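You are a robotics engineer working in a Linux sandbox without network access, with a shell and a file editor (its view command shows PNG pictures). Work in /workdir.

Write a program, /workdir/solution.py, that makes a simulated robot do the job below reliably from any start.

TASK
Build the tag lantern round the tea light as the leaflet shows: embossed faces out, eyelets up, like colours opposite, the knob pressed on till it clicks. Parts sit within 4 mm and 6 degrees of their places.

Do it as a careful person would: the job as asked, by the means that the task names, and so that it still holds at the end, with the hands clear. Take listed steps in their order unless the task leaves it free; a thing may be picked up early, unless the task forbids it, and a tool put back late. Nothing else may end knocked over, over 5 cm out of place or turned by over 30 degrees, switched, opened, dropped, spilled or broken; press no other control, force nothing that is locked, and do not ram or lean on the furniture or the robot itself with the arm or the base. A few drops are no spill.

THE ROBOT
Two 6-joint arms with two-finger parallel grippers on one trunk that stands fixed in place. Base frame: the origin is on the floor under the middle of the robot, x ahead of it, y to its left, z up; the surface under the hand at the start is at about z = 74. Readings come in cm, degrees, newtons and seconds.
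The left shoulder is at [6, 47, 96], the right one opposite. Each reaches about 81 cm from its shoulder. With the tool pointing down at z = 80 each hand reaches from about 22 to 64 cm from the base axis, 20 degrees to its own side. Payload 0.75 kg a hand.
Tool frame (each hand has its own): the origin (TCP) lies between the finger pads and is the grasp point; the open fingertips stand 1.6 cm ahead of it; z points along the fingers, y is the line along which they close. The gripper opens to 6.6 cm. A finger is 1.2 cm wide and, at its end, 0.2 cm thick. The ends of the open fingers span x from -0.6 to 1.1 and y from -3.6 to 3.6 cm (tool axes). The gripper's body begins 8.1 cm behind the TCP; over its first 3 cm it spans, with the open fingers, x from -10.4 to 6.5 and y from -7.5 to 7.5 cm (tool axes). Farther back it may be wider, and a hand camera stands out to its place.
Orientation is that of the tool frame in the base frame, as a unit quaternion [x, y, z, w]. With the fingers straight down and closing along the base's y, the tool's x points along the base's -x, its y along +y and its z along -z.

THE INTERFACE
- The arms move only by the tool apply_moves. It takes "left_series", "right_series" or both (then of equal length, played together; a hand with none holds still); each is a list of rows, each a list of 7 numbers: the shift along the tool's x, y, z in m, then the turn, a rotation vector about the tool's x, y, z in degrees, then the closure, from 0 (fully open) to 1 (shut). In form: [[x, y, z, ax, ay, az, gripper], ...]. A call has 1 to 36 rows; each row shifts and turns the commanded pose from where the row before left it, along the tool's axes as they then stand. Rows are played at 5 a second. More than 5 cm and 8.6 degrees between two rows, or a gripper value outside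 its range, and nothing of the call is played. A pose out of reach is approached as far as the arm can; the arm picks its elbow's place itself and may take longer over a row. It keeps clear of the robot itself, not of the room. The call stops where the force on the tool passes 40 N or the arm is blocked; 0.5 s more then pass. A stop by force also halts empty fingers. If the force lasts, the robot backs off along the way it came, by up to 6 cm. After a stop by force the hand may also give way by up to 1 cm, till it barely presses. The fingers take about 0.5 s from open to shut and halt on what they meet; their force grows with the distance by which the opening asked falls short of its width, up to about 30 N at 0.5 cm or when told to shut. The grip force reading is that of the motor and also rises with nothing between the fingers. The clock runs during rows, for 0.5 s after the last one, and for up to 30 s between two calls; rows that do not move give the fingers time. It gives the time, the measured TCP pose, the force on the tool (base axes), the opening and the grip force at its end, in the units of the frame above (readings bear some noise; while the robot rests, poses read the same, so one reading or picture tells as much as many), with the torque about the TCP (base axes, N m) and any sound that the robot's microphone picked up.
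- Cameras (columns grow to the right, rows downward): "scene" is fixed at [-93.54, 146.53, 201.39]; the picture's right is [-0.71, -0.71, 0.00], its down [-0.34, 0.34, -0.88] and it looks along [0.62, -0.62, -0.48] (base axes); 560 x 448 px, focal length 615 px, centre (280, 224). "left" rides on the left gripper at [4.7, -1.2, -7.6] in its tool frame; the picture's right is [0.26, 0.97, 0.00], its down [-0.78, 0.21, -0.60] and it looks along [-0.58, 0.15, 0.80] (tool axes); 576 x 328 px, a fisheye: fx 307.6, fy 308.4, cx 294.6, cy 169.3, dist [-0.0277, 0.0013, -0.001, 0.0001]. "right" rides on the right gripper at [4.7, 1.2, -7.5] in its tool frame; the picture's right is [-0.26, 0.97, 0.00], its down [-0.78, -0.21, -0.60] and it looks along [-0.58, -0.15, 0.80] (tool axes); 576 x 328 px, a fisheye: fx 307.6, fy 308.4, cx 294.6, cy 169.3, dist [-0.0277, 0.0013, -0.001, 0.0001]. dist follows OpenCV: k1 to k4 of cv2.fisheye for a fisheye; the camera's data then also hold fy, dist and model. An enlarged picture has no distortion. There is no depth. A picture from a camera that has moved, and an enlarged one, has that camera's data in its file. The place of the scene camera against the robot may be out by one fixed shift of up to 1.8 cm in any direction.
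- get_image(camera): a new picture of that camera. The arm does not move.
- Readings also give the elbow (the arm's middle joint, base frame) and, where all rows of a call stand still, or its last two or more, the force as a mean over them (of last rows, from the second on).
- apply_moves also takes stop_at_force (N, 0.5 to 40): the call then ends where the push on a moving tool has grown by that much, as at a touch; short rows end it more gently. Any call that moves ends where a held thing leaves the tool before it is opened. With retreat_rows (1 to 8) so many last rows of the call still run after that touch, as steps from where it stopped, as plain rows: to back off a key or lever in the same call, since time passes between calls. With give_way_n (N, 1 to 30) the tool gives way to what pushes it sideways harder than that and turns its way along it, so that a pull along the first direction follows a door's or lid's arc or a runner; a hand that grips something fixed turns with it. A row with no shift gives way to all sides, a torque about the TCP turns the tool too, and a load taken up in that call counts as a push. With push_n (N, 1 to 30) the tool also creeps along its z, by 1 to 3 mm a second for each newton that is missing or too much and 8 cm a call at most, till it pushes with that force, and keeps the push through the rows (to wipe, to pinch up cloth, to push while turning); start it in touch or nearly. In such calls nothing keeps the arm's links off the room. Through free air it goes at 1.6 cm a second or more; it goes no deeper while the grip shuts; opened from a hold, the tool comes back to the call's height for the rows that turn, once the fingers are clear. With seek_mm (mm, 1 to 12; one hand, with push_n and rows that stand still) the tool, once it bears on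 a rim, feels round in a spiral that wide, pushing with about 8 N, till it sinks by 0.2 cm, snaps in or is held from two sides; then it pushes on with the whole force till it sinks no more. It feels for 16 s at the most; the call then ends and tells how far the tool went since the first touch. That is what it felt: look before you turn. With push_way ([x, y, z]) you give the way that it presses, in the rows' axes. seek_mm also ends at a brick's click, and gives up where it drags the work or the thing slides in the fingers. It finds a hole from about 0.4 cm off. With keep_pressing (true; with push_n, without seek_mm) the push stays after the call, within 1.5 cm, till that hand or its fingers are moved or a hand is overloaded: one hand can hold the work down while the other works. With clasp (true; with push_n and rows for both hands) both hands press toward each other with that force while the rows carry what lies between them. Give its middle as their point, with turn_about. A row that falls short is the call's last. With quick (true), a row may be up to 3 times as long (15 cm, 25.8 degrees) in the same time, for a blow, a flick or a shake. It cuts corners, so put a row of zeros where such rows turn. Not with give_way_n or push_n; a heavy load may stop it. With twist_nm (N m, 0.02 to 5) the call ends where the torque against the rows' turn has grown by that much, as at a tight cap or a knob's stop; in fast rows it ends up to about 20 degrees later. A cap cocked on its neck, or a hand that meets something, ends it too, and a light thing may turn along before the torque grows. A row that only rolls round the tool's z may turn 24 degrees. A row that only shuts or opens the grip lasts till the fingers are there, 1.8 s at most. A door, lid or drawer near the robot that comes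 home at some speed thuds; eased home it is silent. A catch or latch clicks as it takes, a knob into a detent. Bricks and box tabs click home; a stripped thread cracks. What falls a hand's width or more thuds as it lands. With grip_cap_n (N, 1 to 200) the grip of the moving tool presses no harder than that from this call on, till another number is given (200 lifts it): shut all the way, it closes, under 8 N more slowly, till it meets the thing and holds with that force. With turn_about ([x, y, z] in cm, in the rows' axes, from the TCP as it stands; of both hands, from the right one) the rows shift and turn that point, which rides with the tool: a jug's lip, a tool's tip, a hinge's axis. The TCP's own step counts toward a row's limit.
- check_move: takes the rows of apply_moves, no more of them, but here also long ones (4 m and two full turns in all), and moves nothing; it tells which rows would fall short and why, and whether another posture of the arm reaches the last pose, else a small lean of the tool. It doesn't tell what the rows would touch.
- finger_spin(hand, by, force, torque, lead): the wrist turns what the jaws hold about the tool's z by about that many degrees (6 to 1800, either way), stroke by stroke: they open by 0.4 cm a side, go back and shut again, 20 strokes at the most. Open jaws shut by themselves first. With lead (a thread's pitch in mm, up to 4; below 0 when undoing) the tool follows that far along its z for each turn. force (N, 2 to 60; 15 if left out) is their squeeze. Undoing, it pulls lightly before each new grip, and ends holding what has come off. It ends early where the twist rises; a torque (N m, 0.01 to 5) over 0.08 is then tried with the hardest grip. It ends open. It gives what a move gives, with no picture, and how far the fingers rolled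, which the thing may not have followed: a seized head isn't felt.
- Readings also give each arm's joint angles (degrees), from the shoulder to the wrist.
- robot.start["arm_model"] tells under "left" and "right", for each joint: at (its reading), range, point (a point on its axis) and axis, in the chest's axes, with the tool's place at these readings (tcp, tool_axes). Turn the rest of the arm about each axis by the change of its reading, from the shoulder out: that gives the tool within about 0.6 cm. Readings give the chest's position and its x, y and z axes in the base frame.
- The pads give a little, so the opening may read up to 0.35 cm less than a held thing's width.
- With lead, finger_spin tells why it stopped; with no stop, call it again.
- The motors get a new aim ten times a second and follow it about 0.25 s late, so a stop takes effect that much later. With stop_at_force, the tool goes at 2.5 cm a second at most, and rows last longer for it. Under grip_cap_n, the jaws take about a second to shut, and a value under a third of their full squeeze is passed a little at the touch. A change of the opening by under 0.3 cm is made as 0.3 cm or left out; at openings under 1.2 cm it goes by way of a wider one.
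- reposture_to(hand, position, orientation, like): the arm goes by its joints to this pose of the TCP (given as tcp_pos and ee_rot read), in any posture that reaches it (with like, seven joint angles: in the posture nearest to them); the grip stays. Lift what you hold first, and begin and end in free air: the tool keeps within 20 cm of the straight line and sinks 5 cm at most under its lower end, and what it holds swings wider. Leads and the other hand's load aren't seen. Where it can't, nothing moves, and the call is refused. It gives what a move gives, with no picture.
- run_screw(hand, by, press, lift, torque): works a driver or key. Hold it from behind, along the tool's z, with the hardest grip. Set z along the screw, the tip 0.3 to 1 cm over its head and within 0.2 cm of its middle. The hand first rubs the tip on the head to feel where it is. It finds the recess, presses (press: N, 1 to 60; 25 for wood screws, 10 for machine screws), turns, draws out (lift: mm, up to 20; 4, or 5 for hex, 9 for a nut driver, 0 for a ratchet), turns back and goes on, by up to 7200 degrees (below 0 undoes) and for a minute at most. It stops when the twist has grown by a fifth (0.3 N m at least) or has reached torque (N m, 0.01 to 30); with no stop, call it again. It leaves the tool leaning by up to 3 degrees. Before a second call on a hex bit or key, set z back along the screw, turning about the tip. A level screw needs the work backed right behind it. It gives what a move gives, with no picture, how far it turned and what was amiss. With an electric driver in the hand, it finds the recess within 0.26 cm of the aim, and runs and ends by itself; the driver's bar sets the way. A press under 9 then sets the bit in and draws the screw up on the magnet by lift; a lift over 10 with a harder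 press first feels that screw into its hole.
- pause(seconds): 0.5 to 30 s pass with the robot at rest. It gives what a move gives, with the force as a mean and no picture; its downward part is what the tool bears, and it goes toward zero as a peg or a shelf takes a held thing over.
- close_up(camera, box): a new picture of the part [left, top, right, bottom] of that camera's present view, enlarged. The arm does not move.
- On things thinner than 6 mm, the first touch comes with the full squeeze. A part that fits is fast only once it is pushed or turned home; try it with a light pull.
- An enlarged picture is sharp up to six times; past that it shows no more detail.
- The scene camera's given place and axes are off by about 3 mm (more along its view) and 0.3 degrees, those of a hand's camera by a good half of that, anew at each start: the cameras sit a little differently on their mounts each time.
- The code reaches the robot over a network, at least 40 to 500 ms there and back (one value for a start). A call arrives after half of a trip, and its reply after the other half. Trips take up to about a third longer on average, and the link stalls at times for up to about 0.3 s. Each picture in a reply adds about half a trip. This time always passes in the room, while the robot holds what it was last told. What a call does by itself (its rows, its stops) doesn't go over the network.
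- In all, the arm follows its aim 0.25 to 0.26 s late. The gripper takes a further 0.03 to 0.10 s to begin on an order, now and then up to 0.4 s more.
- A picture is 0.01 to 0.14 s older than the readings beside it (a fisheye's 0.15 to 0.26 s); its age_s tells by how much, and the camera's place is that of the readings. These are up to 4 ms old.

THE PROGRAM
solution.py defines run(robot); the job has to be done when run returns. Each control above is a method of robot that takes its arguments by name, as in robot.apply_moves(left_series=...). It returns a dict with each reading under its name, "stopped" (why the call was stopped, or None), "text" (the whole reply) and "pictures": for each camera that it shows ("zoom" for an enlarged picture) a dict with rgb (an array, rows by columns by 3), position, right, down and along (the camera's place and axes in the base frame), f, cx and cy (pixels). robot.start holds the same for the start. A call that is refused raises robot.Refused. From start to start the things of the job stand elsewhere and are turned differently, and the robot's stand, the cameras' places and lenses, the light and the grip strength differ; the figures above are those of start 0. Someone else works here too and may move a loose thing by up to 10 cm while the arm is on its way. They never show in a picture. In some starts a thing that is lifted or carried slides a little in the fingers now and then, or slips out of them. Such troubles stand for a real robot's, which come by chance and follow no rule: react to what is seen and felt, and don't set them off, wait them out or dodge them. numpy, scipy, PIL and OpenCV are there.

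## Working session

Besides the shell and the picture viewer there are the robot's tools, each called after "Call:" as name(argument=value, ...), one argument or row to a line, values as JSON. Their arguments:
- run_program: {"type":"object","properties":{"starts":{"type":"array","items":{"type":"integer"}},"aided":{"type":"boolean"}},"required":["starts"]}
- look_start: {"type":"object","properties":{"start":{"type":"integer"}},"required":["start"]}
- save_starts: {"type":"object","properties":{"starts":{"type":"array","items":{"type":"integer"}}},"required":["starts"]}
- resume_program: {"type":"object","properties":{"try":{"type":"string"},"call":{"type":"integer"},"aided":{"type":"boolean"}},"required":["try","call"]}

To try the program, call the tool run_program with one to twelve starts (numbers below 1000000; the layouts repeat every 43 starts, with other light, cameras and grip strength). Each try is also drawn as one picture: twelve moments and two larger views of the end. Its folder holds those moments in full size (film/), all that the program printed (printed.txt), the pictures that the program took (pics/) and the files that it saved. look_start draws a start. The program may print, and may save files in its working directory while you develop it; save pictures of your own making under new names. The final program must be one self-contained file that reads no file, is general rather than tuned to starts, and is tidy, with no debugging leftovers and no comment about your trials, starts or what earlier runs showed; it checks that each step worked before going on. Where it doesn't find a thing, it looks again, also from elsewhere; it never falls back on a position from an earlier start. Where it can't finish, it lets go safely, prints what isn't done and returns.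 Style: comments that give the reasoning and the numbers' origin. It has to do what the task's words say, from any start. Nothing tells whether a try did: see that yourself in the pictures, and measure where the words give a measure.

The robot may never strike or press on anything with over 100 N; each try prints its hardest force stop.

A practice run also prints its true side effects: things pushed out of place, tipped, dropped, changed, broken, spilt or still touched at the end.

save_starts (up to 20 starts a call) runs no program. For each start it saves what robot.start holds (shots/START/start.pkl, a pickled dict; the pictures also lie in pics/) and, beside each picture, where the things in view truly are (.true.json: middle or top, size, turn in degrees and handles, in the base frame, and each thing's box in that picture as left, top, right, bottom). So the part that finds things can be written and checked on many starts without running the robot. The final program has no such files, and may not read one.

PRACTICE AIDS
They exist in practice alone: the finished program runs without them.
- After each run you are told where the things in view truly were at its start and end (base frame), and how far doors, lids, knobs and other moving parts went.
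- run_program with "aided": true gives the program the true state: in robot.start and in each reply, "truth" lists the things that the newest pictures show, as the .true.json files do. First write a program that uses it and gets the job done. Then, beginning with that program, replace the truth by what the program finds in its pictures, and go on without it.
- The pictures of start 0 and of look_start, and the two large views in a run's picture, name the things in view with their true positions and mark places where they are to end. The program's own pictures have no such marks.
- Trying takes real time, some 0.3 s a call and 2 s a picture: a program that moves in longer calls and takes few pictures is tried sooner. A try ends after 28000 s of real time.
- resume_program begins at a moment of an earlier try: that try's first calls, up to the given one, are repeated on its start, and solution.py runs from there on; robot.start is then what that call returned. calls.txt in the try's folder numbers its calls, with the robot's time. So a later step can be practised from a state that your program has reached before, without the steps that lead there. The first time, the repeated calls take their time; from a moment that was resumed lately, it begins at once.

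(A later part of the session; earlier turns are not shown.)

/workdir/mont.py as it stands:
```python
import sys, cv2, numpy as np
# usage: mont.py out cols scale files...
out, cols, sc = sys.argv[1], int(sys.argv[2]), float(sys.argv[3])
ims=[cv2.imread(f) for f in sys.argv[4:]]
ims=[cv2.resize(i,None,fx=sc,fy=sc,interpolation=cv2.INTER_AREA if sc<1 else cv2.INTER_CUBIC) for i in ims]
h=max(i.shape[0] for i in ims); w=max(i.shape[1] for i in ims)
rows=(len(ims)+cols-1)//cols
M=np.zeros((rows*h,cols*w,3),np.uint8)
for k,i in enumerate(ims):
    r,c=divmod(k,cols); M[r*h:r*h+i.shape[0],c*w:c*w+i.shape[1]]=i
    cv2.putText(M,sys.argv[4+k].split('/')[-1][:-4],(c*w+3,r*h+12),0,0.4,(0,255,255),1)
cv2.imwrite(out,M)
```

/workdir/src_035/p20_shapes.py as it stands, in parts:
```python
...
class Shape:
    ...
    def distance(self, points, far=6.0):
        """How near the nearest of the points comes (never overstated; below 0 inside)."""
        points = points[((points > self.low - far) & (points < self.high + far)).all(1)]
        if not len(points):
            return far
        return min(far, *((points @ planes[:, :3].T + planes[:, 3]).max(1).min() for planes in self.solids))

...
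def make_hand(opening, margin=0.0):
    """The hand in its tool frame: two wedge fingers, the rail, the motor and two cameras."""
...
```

View /tmp/a.png

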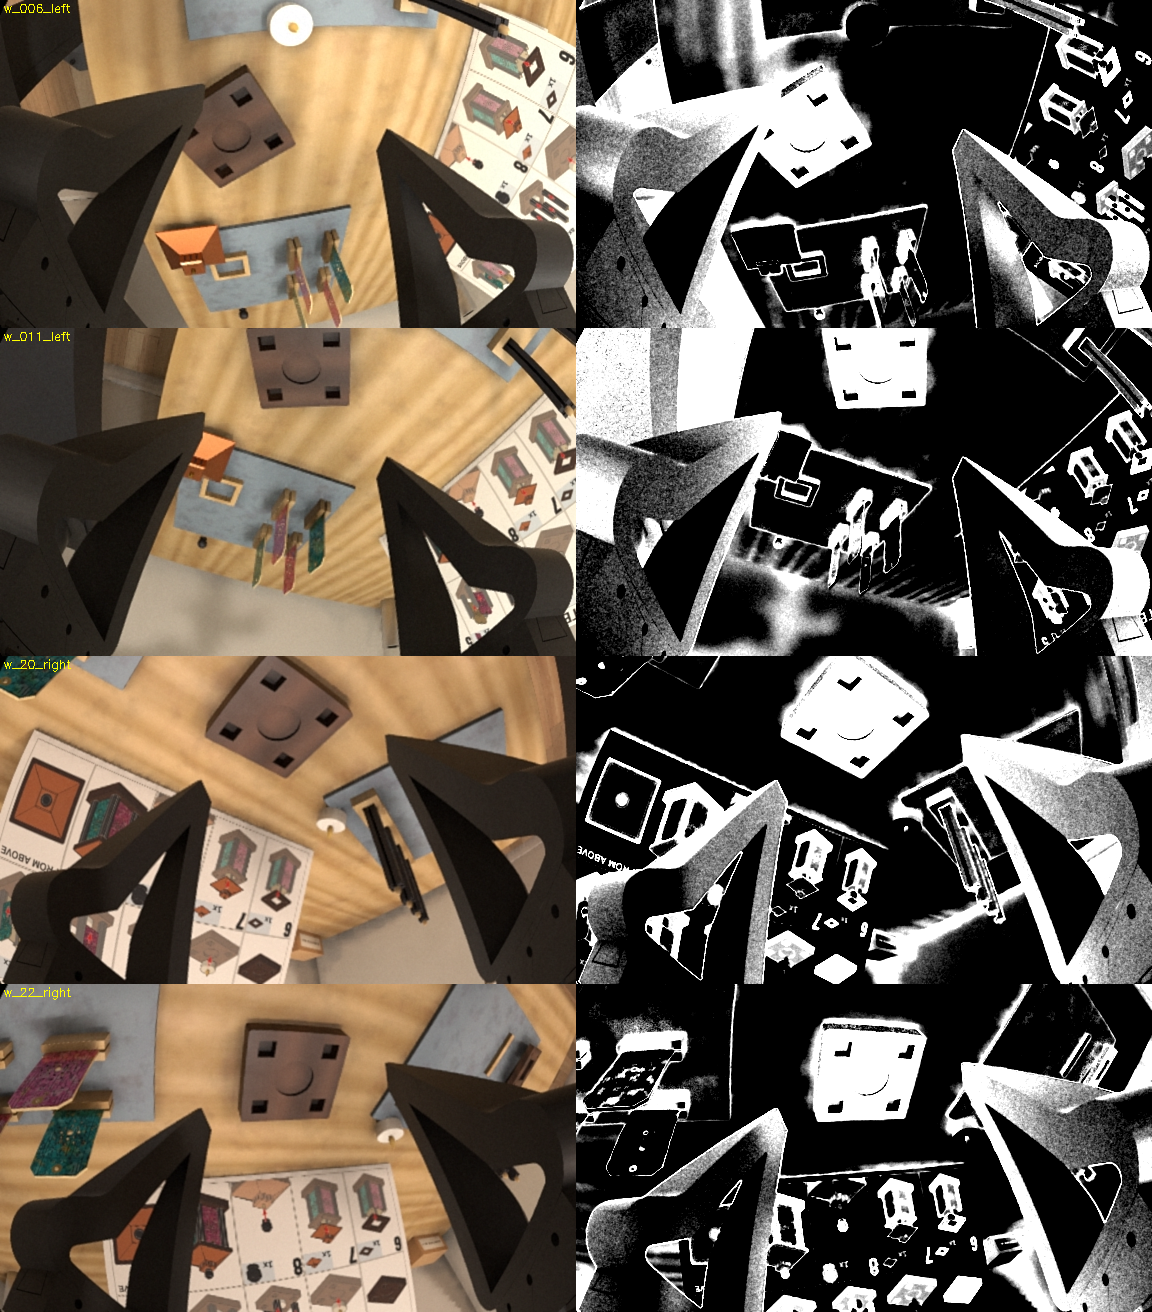

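```bash
cd /workdir; sed -n 1,70p runs/036_start27/log.txt | cut -c1-230 | grep -v "examine\|touchy"; grep -n "roof" runs/036_start27/log.txt | sed -n 8,24p | cut -c1-230; cd dev; python - <<'E'
from load import *
import json
for f,d in (('036_start115/pics/000_left.json',[0.04,0,-.53]),):
    st=json.load(open('/workdir/runs/'+f)); print(st)
print(make_hand(6.6,0.3).distance(np.array([[4.7,-1.2,-7.6]])+0.53*np.array([0.58,-.15,-.8])))
E
```

```text
   1    1s mount left [  0.88 178.  ] [ 0.17 -0.01  0.03]
   2    2s mount right [  1. 178.] [ 0.14 -0.08  0.55]
  22   26s offsets [ 1.31  0.75 -0.37 -4.34  0.83  1.24] [ 0.41  0.87 -0.73 -1.89  1.88 -1.94] misfit 1.1 foot at [40.21 -0.17 75.1 ] yaw 32 tilt 0.0 | err [-0.29  0.13  0.  ] yaw -0 true tilt 0
  39   40s board [0.89, 0.77, 0.8, 0.86] post at [54.53 16.4  81.45] yaw -176 tilt 0.0 | err [-0.27  0.3  -0.05] yaw 0 true tilt 0 post at [53.22 34.35 81.46] yaw -176 tilt 0.0 | err [-0.18  0.35 -0.04] yaw 0 true tilt 0
  42   44s board [0.68, 0.6, 0.59, 0.51] tag at [ 46.08 -33.72  80.23] yaw -180 tilt 0.0 | err [-0.12 -0.02  0.03] yaw -1 true tilt 90 tag at [ 52.01 -22.69  80.23] yaw -180 tilt 0.0 | err [-0.09  0.01  0.03] yaw -1 true tilt 90
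  47   50s inspect True [  0.96 520.  ] frame at [42.11 34.91 75.71] yaw 9 tilt 7.4 | err [-0.19  0.21 -0.09] yaw -1 true tilt 7
  52   57s inspect True [  0.92 107.  ] tea light at [36.58 15.92 76.49] yaw 1 tilt 0.5 | err [-0.22  0.02 -0.11] yaw 12 true tilt 0
  57   64s inspect True [  0.87 520.  ] roof at [ 31.56 -13.86  77.  ] yaw 30 tilt 12.9 | err [-0.34  0.14 -0.1 ] yaw -1 true tilt 13
  57   64s place True [35. -6.] 10 False
  57   65s place False [35. -2.] -5 False
  57   65s plan NONE roof
  57   65s plan left roof pick lean 22 toward -76 x [-0.5   0.79 -0.36] seat lean 10 toward -0 x [-0.98  0.   -0.17] [45.12 19.   75.8 ] tilt 0 q [65. 60. 44.  9. 53.  4.] [37. 32. 94. -4. 45. 42.]
  64   71s   at grip [  0.89 520.  ] roof at [ 31.43 -13.83  76.99] yaw 30 tilt 13.5 | err [-0.47  0.17 -0.11] yaw -1 true tilt 13
  64   71s   settled [-0.01 -0.08  0.72] mm
  65   71s took [  0.37 520.  ] open 2.9 F [-2.8, 6.1, 2.2] roof at [ 31.48 -13.84  77.05] yaw 30 tilt 13.4 | err [-0.52  0.16 -0.05] yaw -1 true tilt 13
  70   76s set down roof at [45.31 18.88 77.43] yaw 90 tilt 0.8 | err [-0.29  0.18 -0.37] yaw -1 true tilt 1 F [0.1, -1.2, 1.5]
  72   77s place False [35. -6.] 10 False
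  72   77s place False [35. -6.] 10 False
  72   77s place False [35. -6.] 10 False
  72   77s plan right foot pick lean 0 toward 0 x [-0.85 -0.53  0.  ] seat lean 0 toward 0 x [-0.98 -0.17  0.  ] [35.  -6.  76.2] tilt 0 q [50. 57. 51.  2. 70. 21.] [51. 39. 87.  2. 52. 43.]
  84   89s foot [  0.93 213.  ] foot at [35.36 -5.66 75.1 ] yaw 32 tilt 0.0 | err [-0.44  0.14 -0.  ] yaw -0 true tilt 0
  84   89s place True [35. -6.] 10 False
  84   89s place False [35. -6.] 10 False
  84   89s place False [35. -6.] 10 False
  84   89s place False [35. -6.] 10 False
  84   89s place False [35. -6.] 10 False
  84   89s plan right foot pick lean 0 toward -87 x [-0.85 -0.53  0.  ] seat lean 0 toward -47 x [-0.98 -0.17  0.  ] [35.  -6.  76.2] tilt 0 q [50. 42. 81.  2. 55. 21.] [51. 39. 87.  2. 52. 43.]
  91   95s   at grip [  0.93 322.  ] foot at [35.31 -5.68 75.06] yaw 32 tilt 0.3 | err [-0.49  0.12 -0.04] yaw -0 true tilt 0
  91   95s   settled [0.07 0.36 0.63] mm
  92   95s took [  0.64 319.  ] open 2.93 F [-3.9, -5.4, 2.9] foot at [35.26 -5.67 75.08] yaw 32 tilt 0.3 | err [-0.44  0.13 -0.02] yaw -0 true tilt 0
  98  101s foot [  0.97 260.  ] foot at [35.22 -5.82 75.1 ] yaw 10 tilt 0.0 | err [-0.38  0.18  0.  ] yaw 0 true tilt 0
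  98  101s place True [35.22 -5.82] 10 True
  98  101s place False [35.22 -5.82] 10 True
  98  101s place False [35.22 -5.82] 10 True
  98  101s place False [35.22 -5.82] 10 True
  98  101s place False [35.22 -5.82] 10 True
  99  102s plan left tea light pick lean 14 toward 1 x [-0.97 -0.01 -0.25] seat lean 15 toward -90 x [-0.01  0.97 -0.26] [35.22 -5.82 75.7 ] tilt 0 q [ 49.  28. 108. -15.  35.  66.] [ 57.  53.  57.  14.  56. -37.]
 105  107s   at grip [  0.95 108.  ] tea light at [36.54 15.95 76.49] yaw 0 tilt 0.4 | err [-0.26  0.05 -0.11] yaw 11 true tilt 0
 108  108s   settled [0.23 0.38 0.1 ] mm
 109  108s took [  0.11 108.  ] open 3.65 F [-0.6, -0.1, 1.2] tea light at [36.52 16.05 76.49] yaw 1 tilt 0.6 | err [-0.28 -0.05 -0.11] yaw 12 true tilt 0
 116  118s   side 0.98 foot at [35.2  -5.98 75.1 ] yaw 11 tilt 0.0 | err [-0.4   0.02  0.  ] yaw 1 true tilt 0
 118  120s   measure rel [-0.33  0.24  1.26] [-0.1  0.8  0.7] own/side 0.58/118 0.57/116 sup [0.96, 0.58] pads [ 0.05  0.03 -0.12] [ 0.4  0.3 -0.3] tops []
 121  122s   side 0.97 foot at [35.24 -5.94 75.1 ] yaw 11 tilt 0.0 | err [-0.36  0.06  0.  ] yaw 1 true tilt 0
 123  125s   measure rel [-0.1  -0.03 -0.02] [ 0.5 -7.5 -0.1] own/side 0.67/86 0.69/118 sup [0.96, 0.68] pads [-0.01  0.03 -0.08] [ 0.1  2.2 -0. ] tops []
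 131  128s   settled [-0.44 -1.22  1.48] mm
 136  134s   side 0.96 foot at [35.33 -5.9  75.1 ] yaw 11 tilt 0.0 | err [-0.27  0.    0.  ] yaw 1 true tilt 0
 138  136s confirm True [0.05 0.08 0.09] [-0.1  0.6  0.7] [  0.81 200.  ] tea light at [35.41 -5.96 77.59] yaw -89 tilt 0.6 | err [-0.29  0.04  0.09] yaw 13 true tilt 0
 138  136s == checkpoint 02
 138  136s plan left post pick lean 20 toward 4 x [-0.94 -0.07 -0.34] seat lean 20 toward -79 x [-0.17  0.92 -0.34] [39.   -8.41 74.6 ] tilt 0 q [ 35.  43.  73. -13.  49.  49.] [ 56.  58.  44.  13.  58. -27.]
 139  138s plan left post pick lean 20 toward 4 x [-0.94 -0.07 -0.34] seat lean 20 toward -79 x [-0.17  0.92 -0.34] [39.   -8.41 74.6 ] tilt 0 q [ 35.  43.  73. -13.  49.  49.] [ 56.  58.  44.  13.  58. -27.]
 145  143s   at grip [  0.91 455.  ] post at [54.46 16.27 81.45] yaw -175 tilt 0.1 | err [-0.34  0.17 -0.05] yaw 1 true tilt 0
 149  145s   settled [-0.39  0.58 -0.65] mm
 150  145s took [  0.21 403.  ] open 1.51 F [-4.1, 3.9, 0.1] post at [54.35 16.33 81.47] yaw -175 tilt 0.3 | err [-0.35  0.13 -0.13] yaw -1 true tilt 0
 157  156s   side 0.95 foot at [35.21 -5.73 75.1 ] yaw 10 tilt 0.0 | err [-0.39  0.17  0.  ] yaw 0 true tilt 0
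257: 669  689s plan NONE roof
258: 669  689s plan NONE roof
259: 669  689s plan left roof pick lean 0 toward 0 x [-1. -0.  0.] seat lean 0 toward 0 x [-0.5   0.87  0.  ] [42.12 19.   75.8 ] tilt 0 q [34. 37. 84.  4. 57. 34.] [ 37.  33.  92.   4.  53. -23.]
260: 676  696s   at grip [  0.8 520. ] roof at [45.1  18.95 77.26] yaw 90 tilt 0.2 | err [-0.2   0.15 -0.14] yaw -0 true tilt 0
262: 678  697s took [  0.28 520.  ] open 2.9 F [4.3, -3.9, 1.1] roof at [45.02 18.93 77.16] yaw 90 tilt 0.4 | err [-0.28  0.03 -0.24] yaw 0 true tilt 0
265: 683  701s set down roof at [42.14 19.   77.24] yaw 30 tilt 0.4 | err [-0.36  0.2  -0.46] yaw -0 true tilt 1 F [1.7, -1.1, 1.7]
266: 686  704s plan NONE roof
267: 686  704s plan NONE roof
268: 686  704s plan left roof pick lean 0 toward 0 x [-0.5   0.87  0.  ] seat lean 0 toward 0 x [-0.5   0.87  0.  ] [42.12 19.   75.8 ] tilt 0 q [ 37.  33.  92.   4.  53. -23.] [ 37.  33.  92.   4.  53. -23.]
269: 693  709s   at grip [  0.81 520.  ] roof at [42.19 18.97 77.29] yaw 30 tilt 0.3 | err [-0.31  0.17 -0.11] yaw -0 true tilt 0
271: 694  710s took [  0.38 520.  ] open 2.9 F [3.4, -0.5, 5.3] roof at [42.13 19.   77.28] yaw 30 tilt 0.6 | err [-0.37  0.2  -0.12] yaw -0 true tilt 0
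274: 699  713s set down roof at [42.46 18.69 77.43] yaw 30 tilt 0.8 | err [-0.34  0.19 -0.37] yaw -0 true tilt 1 F [-3.5, 1.8, 1.1]
275: 702  716s plan NONE roof
276: 702  716s plan NONE roof
277: 702  716s plan left roof pick lean 0 toward 0 x [-0.5   0.87  0.  ] seat lean 0 toward 0 x [-0.5   0.87  0.  ] [42.12 19.   75.8 ] tilt 0 q [ 37.  34.  91.   4.  54. -24.] [ 37.  33.  92.   4.  53. -23.]
278: 709  720s   at grip [  0.79 520.  ] roof at [42.5  18.66 77.27] yaw 30 tilt 0.2 | err [-0.3   0.16 -0.13] yaw -0 true tilt 0
280: 711  721s took [  0.16 520.  ] open 2.9 F [-1.5, 0.1, 2.4] roof at [42.41 18.67 77.24] yaw 30 tilt 0.2 | err [-0.39  0.17 -0.16] yaw -0 true tilt 0
{'position': [24.11, -3.2, 102.78], 'right': [-0.2507, 0.9678, 0.023], 'down': [0.7836, 0.189, 0.5918], 'along': [0.5684, 0.1664, -0.8058], 'f': 307.6, 'cx': 294.6, 'cy': 169.3, 'fy': 308.4, 'dist': [-0.0277, 0.0013, -0.001, 0.0001], 'model': 'fisheye', 'age_s': 0.236}
-0.2239999999999993
```

View /workdir/runs/036_start27/film.png

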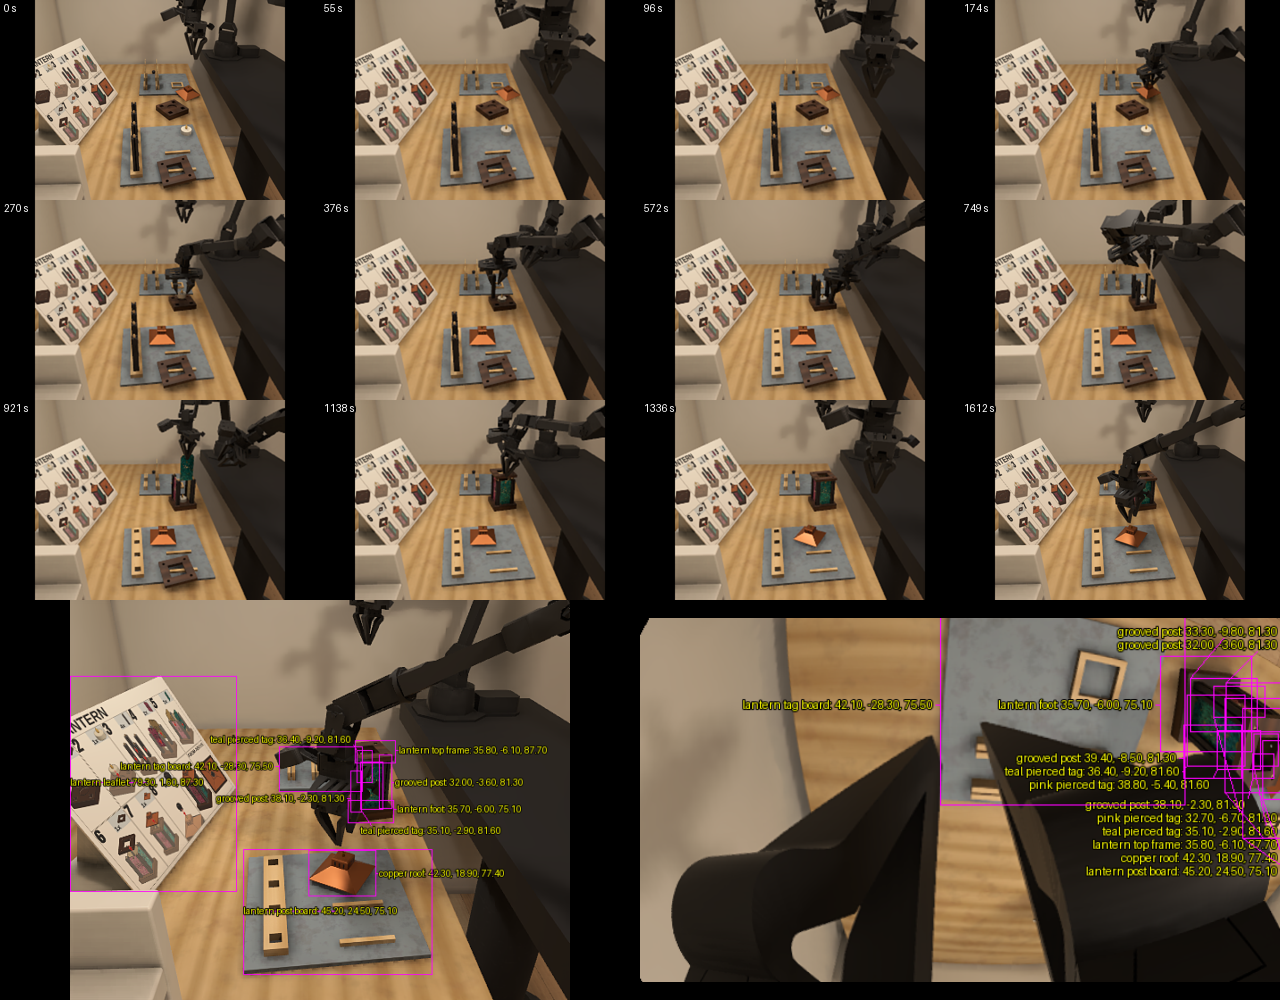

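```bash
cd /workdir; for s in 28 50 69 88 95; do echo == $s; grep -n "plan\|set down\|RECOVER" runs/036_start$s/log.txt | grep -v "post\|tag" | head -12 | cut -c1-200; done; echo; grep -n "roof" runs/036_start132/log.txt | head -5 | cut -c1-200;  awk '$1>660 && $1<835' runs/036_start132/log.txt | grep -v "side 0" | cut -c1-210
```

```text
== 28
22:  61   69s plan right roof pick lean 15 toward -78 x [-0.69 -0.71  0.15] seat lean 0 toward 0 x [-1.  0.  0.] [ 46.57 -47.    75.  ] tilt 0 q [ 52.  39.  85. -11.  69.  13.] [ -2.  28. 106.   2.  4
28:  77   80s set down roof at [ 46.61 -46.65  76.69] yaw -1 tilt 0.6 | err [0.51 0.75 0.09] yaw 0 true tilt 0 F [-1.9, 0.5, 10.9]
32:  79   81s plan right foot pick lean 30 toward 50 x [-0.55 -0.67 -0.5 ] seat lean 30 toward 10 x [-0.85 -0.15 -0.5 ] [35.  -6.  76.2] tilt 0 q [52. 55. 60. -1. 37.  6.] [ 65.  40.  91. -40.  41.  8
43:  95   95s plan left tea light pick lean 15 toward -82 x [-0.17  0.95 -0.25] seat lean 15 toward -70 x [-0.33  0.91 -0.26] [35.3  -5.98 75.7 ] tilt 0 q [ 29.  31. 104.  21.  35. -66.] [ 61.  53.  5
44:  98   98s !! RECOVER tea light Lost("the tea light isn't where it should be") ['keep_trying:228', '<lambda>:216', 'place:246', 'take:165']
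51: 115  114s plan left tea light pick lean 15 toward -103 x [ 0.19  0.95 -0.25] seat lean 15 toward -70 x [-0.33  0.91 -0.26] [35.3  -5.98 75.7 ] tilt 0 q [ 30.  22. 122.  27.  32. -93.] [ 61.  53.  
257: 642  682s plan left frame pick lean 15 toward 59 x [-0.48 -0.84 -0.26] seat lean 15 toward -80 x [-0.17  0.95 -0.26] [35.07 -6.17 87.2 ] tilt 0 q [ 30.  31. 105. -19.  43. 104.] [ 64.  44.  55.  
273: 692  727s plan right roof pick lean 0 toward 0 x [-1.    0.01  0.  ] seat lean 0 toward 111 x [-0.98 -0.19  0.  ] [35.42 -6.1  88.2 ] tilt 0 q [ -1.  28. 106.   2.  49.   1.] [52. 33. 69.  2. 81.
289: 748  795s plan right knob pick lean 1 toward 68 x [-1.    0.03 -0.  ] seat lean 0 toward -83 x [-0.76 -0.65  0.  ] [35.41 -6.14 92.9 ] tilt 0 q [10. 36. 94.  2. 52. 13.] [52. 32. 66.  2. 85. 14.]
== 50
24:  63   73s plan right roof pick lean 2 toward -88 x [-0.92 -0.39  0.01] seat lean 0 toward 0 x [-1.  0.  0.] [ 45.94 -47.    75.  ] tilt 0 q [ 48.  28. 102.  -1.  52.  30.] [ -0.  25. 109.   1.  47
30:  78   82s set down roof at [ 46.02 -46.51  76.37] yaw -0 tilt 0.7 | err [ 0.72 -0.01 -0.63] yaw 1 true tilt 1 F [0.8, -0.3, 2.0]
34:  80   84s plan right foot pick lean 0 toward 0 x [-0.81 -0.59  0.  ] seat lean 0 toward 0 x [-0.98 -0.17  0.  ] [35.  -6.  76.2] tilt 0 q [53. 47. 70.  1. 64. 20.] [51. 39. 87.  1. 55. 45.]
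45:  99   97s plan left tea light pick lean 29 toward 65 x [-0.77 -0.48 -0.43] seat lean 15 toward -69 x [-0.34  0.9  -0.26] [34.8  -5.74 75.7 ] tilt 0 q [ 49.  61.  49. -25.  83.  87.] [ 61.  51.  62
207: 513  510s plan left frame pick lean 3 toward 112 x [ 0.08 -1.   -0.04] seat lean 15 toward 10 x [-0.95 -0.17 -0.26] [34.46 -5.53 87.2 ] tilt 0 q [ 13.  19. 126.  -2.  36. 107.] [ 65.  44.  55. -1
208: 516  513s !! RECOVER frame Lost("the frame isn't where it should be") ['keep_trying:228', '<lambda>:216', 'place:246', 'take:165']
213: 530  526s plan left frame pick lean 14 toward 90 x [ 0.01 -0.97 -0.25] seat lean 15 toward -80 x [-0.17  0.95 -0.26] [34.46 -5.53 87.2 ] tilt 0 q [  4.  24. 121. -22.  37. 110.] [ 63.  41.  60.  
230: 593  579s plan right roof pick lean 0 toward 0 x [-1.  0.  0.] seat lean 0 toward 33 x [ 0.17 -0.99 -0.  ] [34.61 -6.05 88.2 ] tilt 0 q [  0.  26. 108.   1.  47.   4.] [ 55.  30.  71.   1.  79. -
246: 649  660s plan right knob pick lean 0 toward 81 x [-0.53 -0.85 -0.01] seat lean 0 toward -94 x [-0.77 -0.63  0.  ] [34.51 -5.96 92.9 ] tilt 0 q [ 31.  20. 123.   2.  38. -24.] [55. 30. 68.  1. 83
== 69
33:  73   81s plan right foot pick lean 30 toward 62 x [-0.41 -0.76 -0.5 ] seat lean 30 toward 100 x [ 0.15 -0.85 -0.5 ] [37.63 -7.   76.2 ] tilt 0 q [ 40.  60.  51.  19.  42. -29.] [ 43.  34. 104.  5
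40:  82   89s plan right foot pick lean 30 toward 62 x [-0.4  -0.77 -0.5 ] seat lean 30 toward 100 x [ 0.15 -0.85 -0.5 ] [37.63 -7.   76.2 ] tilt 0 q [ 41.  59.  53.  19.  41. -28.] [ 38.  42.  88.  4
51:  98  102s plan left tea light pick lean 14 toward -40 x [-0.74  0.63 -0.25] seat lean 15 toward -60 x [-0.48  0.84 -0.26] [37.47 -7.1  75.7 ] tilt 0 q [43. 37. 92. -2. 37.  2.] [60. 58. 49. -0. 58
251: 621  687s plan left frame pick lean 15 toward 37 x [-0.77 -0.58 -0.26] seat lean 15 toward -81 x [-0.15  0.95 -0.26] [37.44 -6.86 87.2 ] tilt 0 q [ 27.  38.  91. -19.  46.  74.] [ 61.  49.  46.  
267: 664  731s plan right roof pick lean 12 toward 5 x [-0.66 -0.74 -0.16] seat lean 0 toward 164 x [-0.99 -0.16  0.  ] [37.56 -7.16 88.2 ] tilt 0 q [ 44.  20. 120. -12.  32.  11.] [50. 33. 68.  3. 80
283: 712  792s plan right knob pick lean 1 toward 77 x [-1. -0. -0.] seat lean 0 toward 153 x [-0.78 -0.63  0.  ] [37.56 -6.96 92.89] tilt 0 q [ 7. 36. 94.  4. 51.  9.] [51. 33. 64.  3. 84. 14.]
== 88
21:  58   67s plan right roof pick lean 2 toward -79 x [-0.29 -0.96  0.03] seat lean 0 toward 0 x [-1.  0.  0.] [ 48.08 -47.    75.  ] tilt 0 q [ 49.  28. 102.  -1.  49. -28.] [  0.  29. 102.   0.  47
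25:  67   73s !! RECOVER roof Slipped('the roof has slipped out of the fingers') ['keep_trying:228', '<lambda>:90', 'lay_anew:239', 'lift:177', 'line:263', 'follow:230', 'play:209']
32:  83   85s plan right roof pick lean 2 toward -84 x [-0.29 -0.96  0.03] seat lean 0 toward 0 x [-1.  0.  0.] [ 48.08 -47.    75.  ] tilt 0 q [ 49.  28. 103.  -1.  49. -28.] [  0.  29. 102.   0.  47
38:  97   96s set down roof at [ 48.4  -46.73  76.75] yaw -1 tilt 1.2 | err [-0.3  -0.13 -0.55] yaw 0 true tilt 9 F [2.5, -1.0, 8.2]
42:  99   98s plan right foot pick lean 30 toward 32 x [-0.73 -0.46 -0.5 ] seat lean 30 toward 10 x [-0.85 -0.15 -0.5 ] [35.  -6.  76.2] tilt 0 q [ 54.  63.  44. -15.  44.  25.] [ 67.  39.  92. -42.  
53: 115  112s plan left tea light pick lean 11 toward 45 x [-0.53  0.85  0.05] seat lean 15 toward -50 x [-0.62  0.74 -0.26] [35.18 -6.66 75.7 ] tilt 0 q [ 50.  41.  85. -11.  55.  -2.] [62. 54. 57. -
318: 804  811s plan left frame pick lean 8 toward 3 x [-0.99 -0.03 -0.14] seat lean 15 toward -82 x [-0.13  0.96 -0.26] [34.14 -7.23 87.2 ] tilt 0 q [28. 33. 99. -4. 40. 33.] [ 63.  44.  54.   8.  67.
335: 851  858s plan right roof pick lean 0 toward 0 x [-1.    0.01  0.  ] seat lean 0 toward 114 x [-0.99 -0.16  0.  ] [34.18 -7.25 88.2 ] tilt 0 q [  0.  30. 102.   0.  48.  -4.] [54. 28. 75.  0. 75.
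353: 906  930s plan right knob pick lean 0 toward 49 x [-0.57  0.82  0.  ] seat lean 0 toward -7 x [-0.99 -0.16 -0.  ] [34.06 -7.38 92.88] tilt 0 q [  5.  26. 115.   1.  38.  55.] [55. 27. 73.  0. 79.
== 95
25:  60   65s plan right foot pick lean 15 toward 22 x [-0.9  -0.36 -0.26] seat lean 15 toward 10 x [-0.95 -0.17 -0.26] [35.  -5.  76.2] tilt 0 q [44. 62. 43. -6. 61. 28.] [ 57.  35.  95. -17.  39.  6
36:  77   78s plan NONE tea light
37:  77   78s plan NONE tea light
38:  77   78s plan NONE tea light
39:  77   78s plan NONE tea light
40:  77   78s plan left tea light pick lean 31 toward -109 x [-0.33  0.85 -0.41] seat lean 30 toward -70 x [-0.29  0.82 -0.5 ] [34.97 -5.59 75.7 ] tilt 0 q [  4.  62.  48.  33.  81. -74.] [ 58.  43.  
48:  94   92s plan left tea light pick lean 31 toward -109 x [-0.33  0.85 -0.41] seat lean 30 toward -70 x [-0.29  0.82 -0.5 ] [34.97 -5.59 75.7 ] tilt 0 q [  4.  62.  48.  33.  81. -74.] [ 58.  43.  
252: 601  577s plan left frame pick lean 7 toward 0 x [-0.58 -0.81 -0.07] seat lean 15 toward 10 x [-0.95 -0.17 -0.26] [34.78 -5.56 87.2 ] tilt 0 q [ 10.  21. 125.  -0.  29.  70.] [ 64.  45.  53. -12.
281: 693  660s plan right roof pick lean 8 toward 120 x [ 0.4  -0.91 -0.14] seat lean 10 toward 101 x [ 0.18 -0.97 -0.17] [34.85 -5.54 88.2 ] tilt 0 q [ 43.  27. 105.  12.  46. -75.] [ 53.  27.  78.  
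301: 747  729s plan right knob pick lean 0 toward 90 x [-1.   -0.03 -0.  ] seat lean 0 toward 173 x [-0.76 -0.65  0.  ] [34.78 -5.56 92.89] tilt 0 q [ 25.  30. 106.   1.  44.  26.] [55. 32. 65.  0. 82

35: 104  110s   examine roof [ 31. -34.] share 0.87
36: 107  115s inspect True [  0.85 520.  ] roof at [ 31.07 -34.18  77.  ] yaw 40 tilt 13.1 | err [ 0.27 -0.88 -0.2 ] yaw -1 true tilt 13
247: 643  666s plan right roof pick lean 13 toward 2 x [-0.76 -0.63 -0.18] seat lean 0 toward 23 x [ 0.18 -0.98 -0.  ] [35.42 -6.12 88.2 ] tilt 0 q [ 32.   5. 145. -16.  19.  15.] [ 55.  32.  69.   4.
248: 649  672s   at grip [  0.89 520.  ] roof at [ 30.93 -34.06  76.98] yaw 40 tilt 13.0 | err [ 0.43 -0.76 -0.12] yaw -0 true tilt 13
250: 651  672s took [  0.53 520.  ] open 2.9 F [-1.7, -1.6, 0.1] roof at [ 30.89 -34.08  76.95] yaw 40 tilt 13.0 | err [ 0.39 -0.78 -0.25] yaw -0 true tilt 13
 668  700s   settled [ 0.42  0.45 -0.3 ] mm
 669  703s   touchy line miss [ 0.19  0.02  1.04  0.51 -0.96 -0.26] F [-5.0, -6.9, 6.5] 
 670  704s   touchy line miss [ 0.09 -0.07 -0.06 -0.32 -0.2  -0.02] F [0.0, -0.6, -3.6] 
 683  717s   settled [-0.28 -0.44 -0.26] mm
 684  719s   touchy line miss [ 0.19  0.06  1.04  0.6  -1.21 -0.38] F [-4.9, -6.8, 5.6] 
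 685  720s   touchy line miss [ 0.1  -0.03 -0.06 -0.17 -0.18 -0.02] F [1.4, 0.6, -4.1] 
 699  734s   settled [-0.28  0.17  0.36] mm
 700  737s   touchy line miss [ 0.2   0.03  1.09  0.8  -0.92 -0.43] F [-3.7, -6.7, 7.0] 
 701  738s   touchy line miss [ 0.04 -0.08 -0.11 -0.51  0.12  0.05] F [-0.7, 0.7, -4.2] 
 718  752s   settled [ 1.27 -0.83  0.39] mm
 719  756s   touchy line miss [ 0.12  0.06  1.1   0.65 -0.73 -0.31] F [-5.5, -7.1, 7.9] 
 720  757s   touchy line miss [-0.07 -0.11 -0.11 -0.26  0.06  0.09] F [1.7, 2.6, -3.4] 
 731  770s   settled [-0.28 -0.08 -0.36] mm
 732  773s   touchy line miss [ 0.08  0.13  1.16  0.63 -0.83 -0.31] F [-3.9, -6.7, 6.7] 
 733  774s   touchy line miss [ 0.04  0.01 -0.1   0.07 -0.09  0.03] F [1.8, 1.2, -3.9] 
 750  788s   settled [-0.78 -1.31  0.66] mm
 751  791s   touchy line miss [ 0.26  0.18  1.22  0.9  -0.97  0.  ] F [-5.4, -7.8, 8.0] 
 752  792s   touchy line miss [ 0.05  0.1   0.06  0.06 -0.1  -0.01] F [2.7, 4.6, -2.2] 
 763  807s   settled [ 0.34 -0.13  0.19] mm
 764  810s   touchy line miss [ 0.22  0.2   1.25  0.81 -0.97 -0.1 ] F [-4.8, -7.3, 7.6] 
 765  811s   touchy line miss [ 0.08  0.1   0.23 -0.02 -0.02  0.15] F [0.0, -1.1, -3.4] 
 777  827s   settled [-0.17  0.16  0.08] mm
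 778  830s   touchy line miss [ 0.38  0.07  1.29  0.76 -1.13 -0.06] F [-4.7, -7.0, 7.8] 
 779  831s   touchy line miss [ 0.09  0.12  0.24 -0.01 -0.02  0.09] F [-0.9, -1.0, -2.9] 
 779  831s !! RECOVER roof Trouble("the roof won't go in") ['keep_trying:228', '<lambda>:216', 'place:248', 'insert:322']
 779  831s == checkpoint rec779
 780  832s   touchy line miss [ 0.12 -0.03 -0.1  -0.36 -0.02 -0.06] F [1.1, 2.4, -3.8] 
 783  842s plan right roof pick lean 5 toward 80 x [ 0.2  -0.98 -0.08] seat lean 5 toward 0 x [-0.98 -0.19 -0.08] [35.35 -6.08 88.2 ] tilt 0 q [ 53.  28.  68.   6.  80. -45.] [56. 30. 73. -0. 74. 49.]
 804  870s   settled [ 0.11 -0.02  0.62] mm
 805  873s   touchy line miss [-0.09 -0.03  0.3   0.3   0.06  0.17] F [-3.6, -6.7, -1.5] 
 811  878s confirm True [0.   0.   0.01] [0.1 0.  1.3] [  0.77 962.  ] roof at [35.26 -6.01 89.78] yaw 11 tilt 0.2 | err [ 0.46 -1.11 -0.22] yaw -2 true tilt 0
 811  878s == checkpoint 12
 823  892s   examine knob [ 41. -33.] share 0.95
 825  897s inspect True [ 0.9 98. ] knob at [ 40.91 -32.82  75.95] yaw 4 tilt 0.4 | err [ 0.21 -1.02  0.05] yaw 15 true tilt 0
 826  898s plan right knob pick lean 0 toward 97 x [-0.82 -0.57 -0.  ] seat lean 0 toward -64 x [-0.77 -0.64  0.  ] [35.25 -6.01 92.9 ] tilt 0 q [ 22.  25. 114.   4.  40.  -9.] [55. 31. 66.  4. 82. 18.]
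 832  902s   at grip [ 0.9 65. ] knob at [ 40.94 -32.78  75.93] yaw 5 tilt 0.6 | err [ 0.24 -0.98  0.03] yaw 16 true tilt 0
```

```bash
cd /workdir; awk '$1>595 && $1<812' runs/036_start132/log.txt | grep -v "  side 0" | grep "measure\|confirm" | cut -c1-250; ls runs/036_start132/v06[5-9]*  runs/036_start132/v07[0-1]* runs/036_start132/v0[78][09]*
```

```text
 612  639s   measure rel [-0.04  0.14  0.95] [ 0.2 -0.3  0.1] own/side 0.84/317 0.86/338 sup [1.0, 0.87, 0.86, 0.67, 0.94, 0.85] pads [0.03 0.02 0.05] [ 0.2  0.8 -0.2] tops [[0.02, -0.0], [0.01, 0.02], [0.0, -0.01], [-0.03, 0.01]]
 618  645s   measure rel [-0.   -0.06  0.3 ] [-0.   0.2  0.2] own/side 0.87/337 0.87/396 sup [1.0, 0.86, 0.9, 0.9, 0.87, 0.87] pads [0.03 0.02 0.05] [ 0.3  0.7 -0.2] tops [[0.03, -0.0], [0.02, 0.02], [-0.0, -0.02], [-0.01, 0.01]]
 642  664s confirm True [-0.05 -0.03  0.07] [-0.1  0.2  0.2] [  0.87 870.  ] frame at [35.45 -6.16 87.77] yaw 100 tilt 0.2 | err [ 0.65 -1.16  0.07] yaw -1 true tilt 0
 661  691s   measure rel [-0.25  0.17  1.02] [-1.   0.1  0.5] own/side 0.92/520 0.73/260 sup [0.19, 0.0, 0.83, 0.5, 0.85, 0.96, 0.86] pads [-0.05  0.    0.02] [-0.1 -0.1  0.2] tops []
 666  699s   measure rel [-0.03 -0.11  0.31] [-3.3 -3.5 -1.1] own/side 0.93/520 0.63/262 sup [0.0, 0.0, 0.79, 0.0, 0.83, 0.88, 0.83] pads [-0.05  0.    0.02] [-0.  -0.1  0.2] tops []
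 674  708s   measure rel [-0.21 -0.27  0.57] [-1.   0.6 -0.2] own/side 0.93/520 0.67/260 sup [0.0, 0.0, 0.88, 1.0, 0.86, 0.95, 0.84] pads [-0.06 -0.    0.02] [-0.3  0.5  0.1] tops []
 679  715s   measure rel [ 0.11 -0.14  0.5 ] [-3.9 -3.8 -0.3] own/side 0.90/520 0.69/244 sup [0.0, 0.0, 0.81, 1.0, 0.86, 0.89, 0.84] pads [-0.06  0.    0.01] [-0.4  0.5  0.1] tops []
 689  727s   measure rel [-0.08 -0.38  0.58] [-1.4  0.9 -0.1] own/side 0.93/520 0.78/262 sup [0.0, 0.0, 0.81, 1.0, 0.87, 0.9, 0.88] pads [-0.08 -0.01  0.02] [-0.6  1.7  0.1] tops []
 694  732s   measure rel [ 0.18 -0.23  0.65] [-4.4 -3.9 -0.8] own/side 0.94/520 0.70/338 sup [0.0, 0.0, 0.8, 1.0, 0.87, 0.91, 0.85] pads [-0.08 -0.01  0.02] [-0.5  1.7  0.2] tops []
 705  742s   measure rel [-0.22 -0.32  0.55] [-0.7  1.9 -2.3] own/side 0.90/520 0.83/264 sup [0.0, 0.0, 0.82, 1.0, 0.88, 0.89, 0.88] pads [-0.11 -0.01  0.  ] [-0.8  3.6  0.2] tops []
 710  749s   measure rel [-0.02 -0.52  0.59] [-4.6 -3.8 -2.1] own/side 0.90/520 0.73/296 sup [0.0, 0.0, 0.84, 1.0, 0.86, 0.8, 0.84] pads [-0.11 -0.01  0.02] [-0.7  3.5  0.3] tops []
 724  762s   measure rel [-0.1  -0.15  0.54] [-1.3 -0.  -3.4] own/side 0.89/520 0.80/208 sup [0.0, 0.0, 0.77, 1.0, 0.86, 0.86, 0.87] pads [-0.11 -0.01  0.02] [-0.6  3.5  0.3] tops []
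 729  768s   measure rel [-0.05 -0.14  0.41] [-3.2 -3.9 -1.5] own/side 0.88/520 0.70/228 sup [0.0, 0.0, 0.85, 0.0, 0.84, 0.84, 0.82] pads [-0.11 -0.01  0.03] [-0.6  3.5  0.3] tops []
 737  779s   measure rel [ 0.08 -0.73  0.59] [-2.6  0.5 -1.8] own/side 0.87/520 0.81/256 sup [0.0, 0.0, 0.83, 0.0, 0.88, 0.82, 0.85] pads [-0.13 -0.01  0.02] [-0.7  4.3  0.3] tops []
 742  784s   measure rel [ 0.05 -0.13  0.62] [-3.7 -4.1 -2. ] own/side 0.87/520 0.81/240 sup [0.0, 0.0, 0.83, 0.0, 0.86, 0.87, 0.85] pads [-0.13 -0.01  0.02] [-0.7  4.3  0.3] tops []
 756  799s   measure rel [ 0.29 -0.27  0.65] [-1.6 -0.5 -0.6] own/side 0.90/520 0.75/260 sup [0.0, 0.0, 0.58, 0.0, 0.84, 0.9, 0.85] pads [-0.14 -0.01  0.03] [-0.7  4.8  0.4] tops []
 761  805s   measure rel [ 0.06 -0.57  0.61] [-4.2 -3.7 -1.8] own/side 0.91/520 0.80/228 sup [0.0, 0.0, 0.77, 1.0, 0.83, 0.82, 0.87] pads [-0.13 -0.01  0.03] [-0.7  4.8  0.3] tops []
 769  817s   measure rel [ 0.25 -0.3   0.81] [-1.2 -0.7 -1.2] own/side 0.90/520 0.76/262 sup [0.0, 0.0, 0.78, 1.0, 0.84, 0.88, 0.85] pads [-0.14 -0.01  0.03] [-0.7  4.8  0.3] tops []
 774  824s   measure rel [ 0.07 -0.68  0.66] [-4.3 -3.6 -2. ] own/side 0.92/520 0.72/228 sup [0.0, 0.0, 0.84, 0.0, 0.85, 0.84, 0.86] pads [-0.13 -0.01  0.03] [-0.7  4.8  0.3] tops []
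 791  859s   measure rel [-0.3  -0.16  0.87] [-0.9  0.4 -0.5] own/side 0.91/520 0.82/318 sup [1.0, 0.0, 0.81, 1.0, 0.85, 0.9, 0.88] pads [-0.13 -0.01  0.01] [-0.5  4.7  0.2] tops []
 796  866s   measure rel [0.09 0.   0.35] [ 3.7 -3.3  0.1] own/side 0.96/520 0.77/362 sup [0.0, 0.0, 0.83, 1.0, 0.84, 0.89, 0.88] pads [-0.12 -0.01  0.01] [-0.5  5.   0.2] tops []
 811  878s confirm True [0.   0.   0.01] [0.1 0.  1.3] [  0.77 962.  ] roof at [35.26 -6.01 89.78] yaw 11 tilt 0.2 | err [ 0.46 -1.11 -0.22] yaw -2 true tilt 0
runs/036_start132/v0661_090_m_roof.jpg
runs/036_start132/v0666_091_m_roof.jpg
runs/036_start132/v0674_092_m_roof.jpg
runs/036_start132/v0679_093_m_roof.jpg
runs/036_start132/v0689_094_m_roof.jpg
runs/036_start132/v0694_095_m_roof.jpg
runs/036_start132/v0705_096_m_roof.jpg
runs/036_start132/v0705_096_m_roof.jpg
runs/036_start132/v0710_097_m_roof.jpg
runs/036_start132/v0791_106_m_roof.jpg
runs/036_start132/v0796_107_m_roof.jpg
```

```bash
cd /workdir; python mont.py /tmp/a.png 1 0.75 runs/036_start132/v0661* runs/036_start132/v0666* runs/036_start132/v0679* runs/036_start132/v0796*
```

```text
(no output)
```

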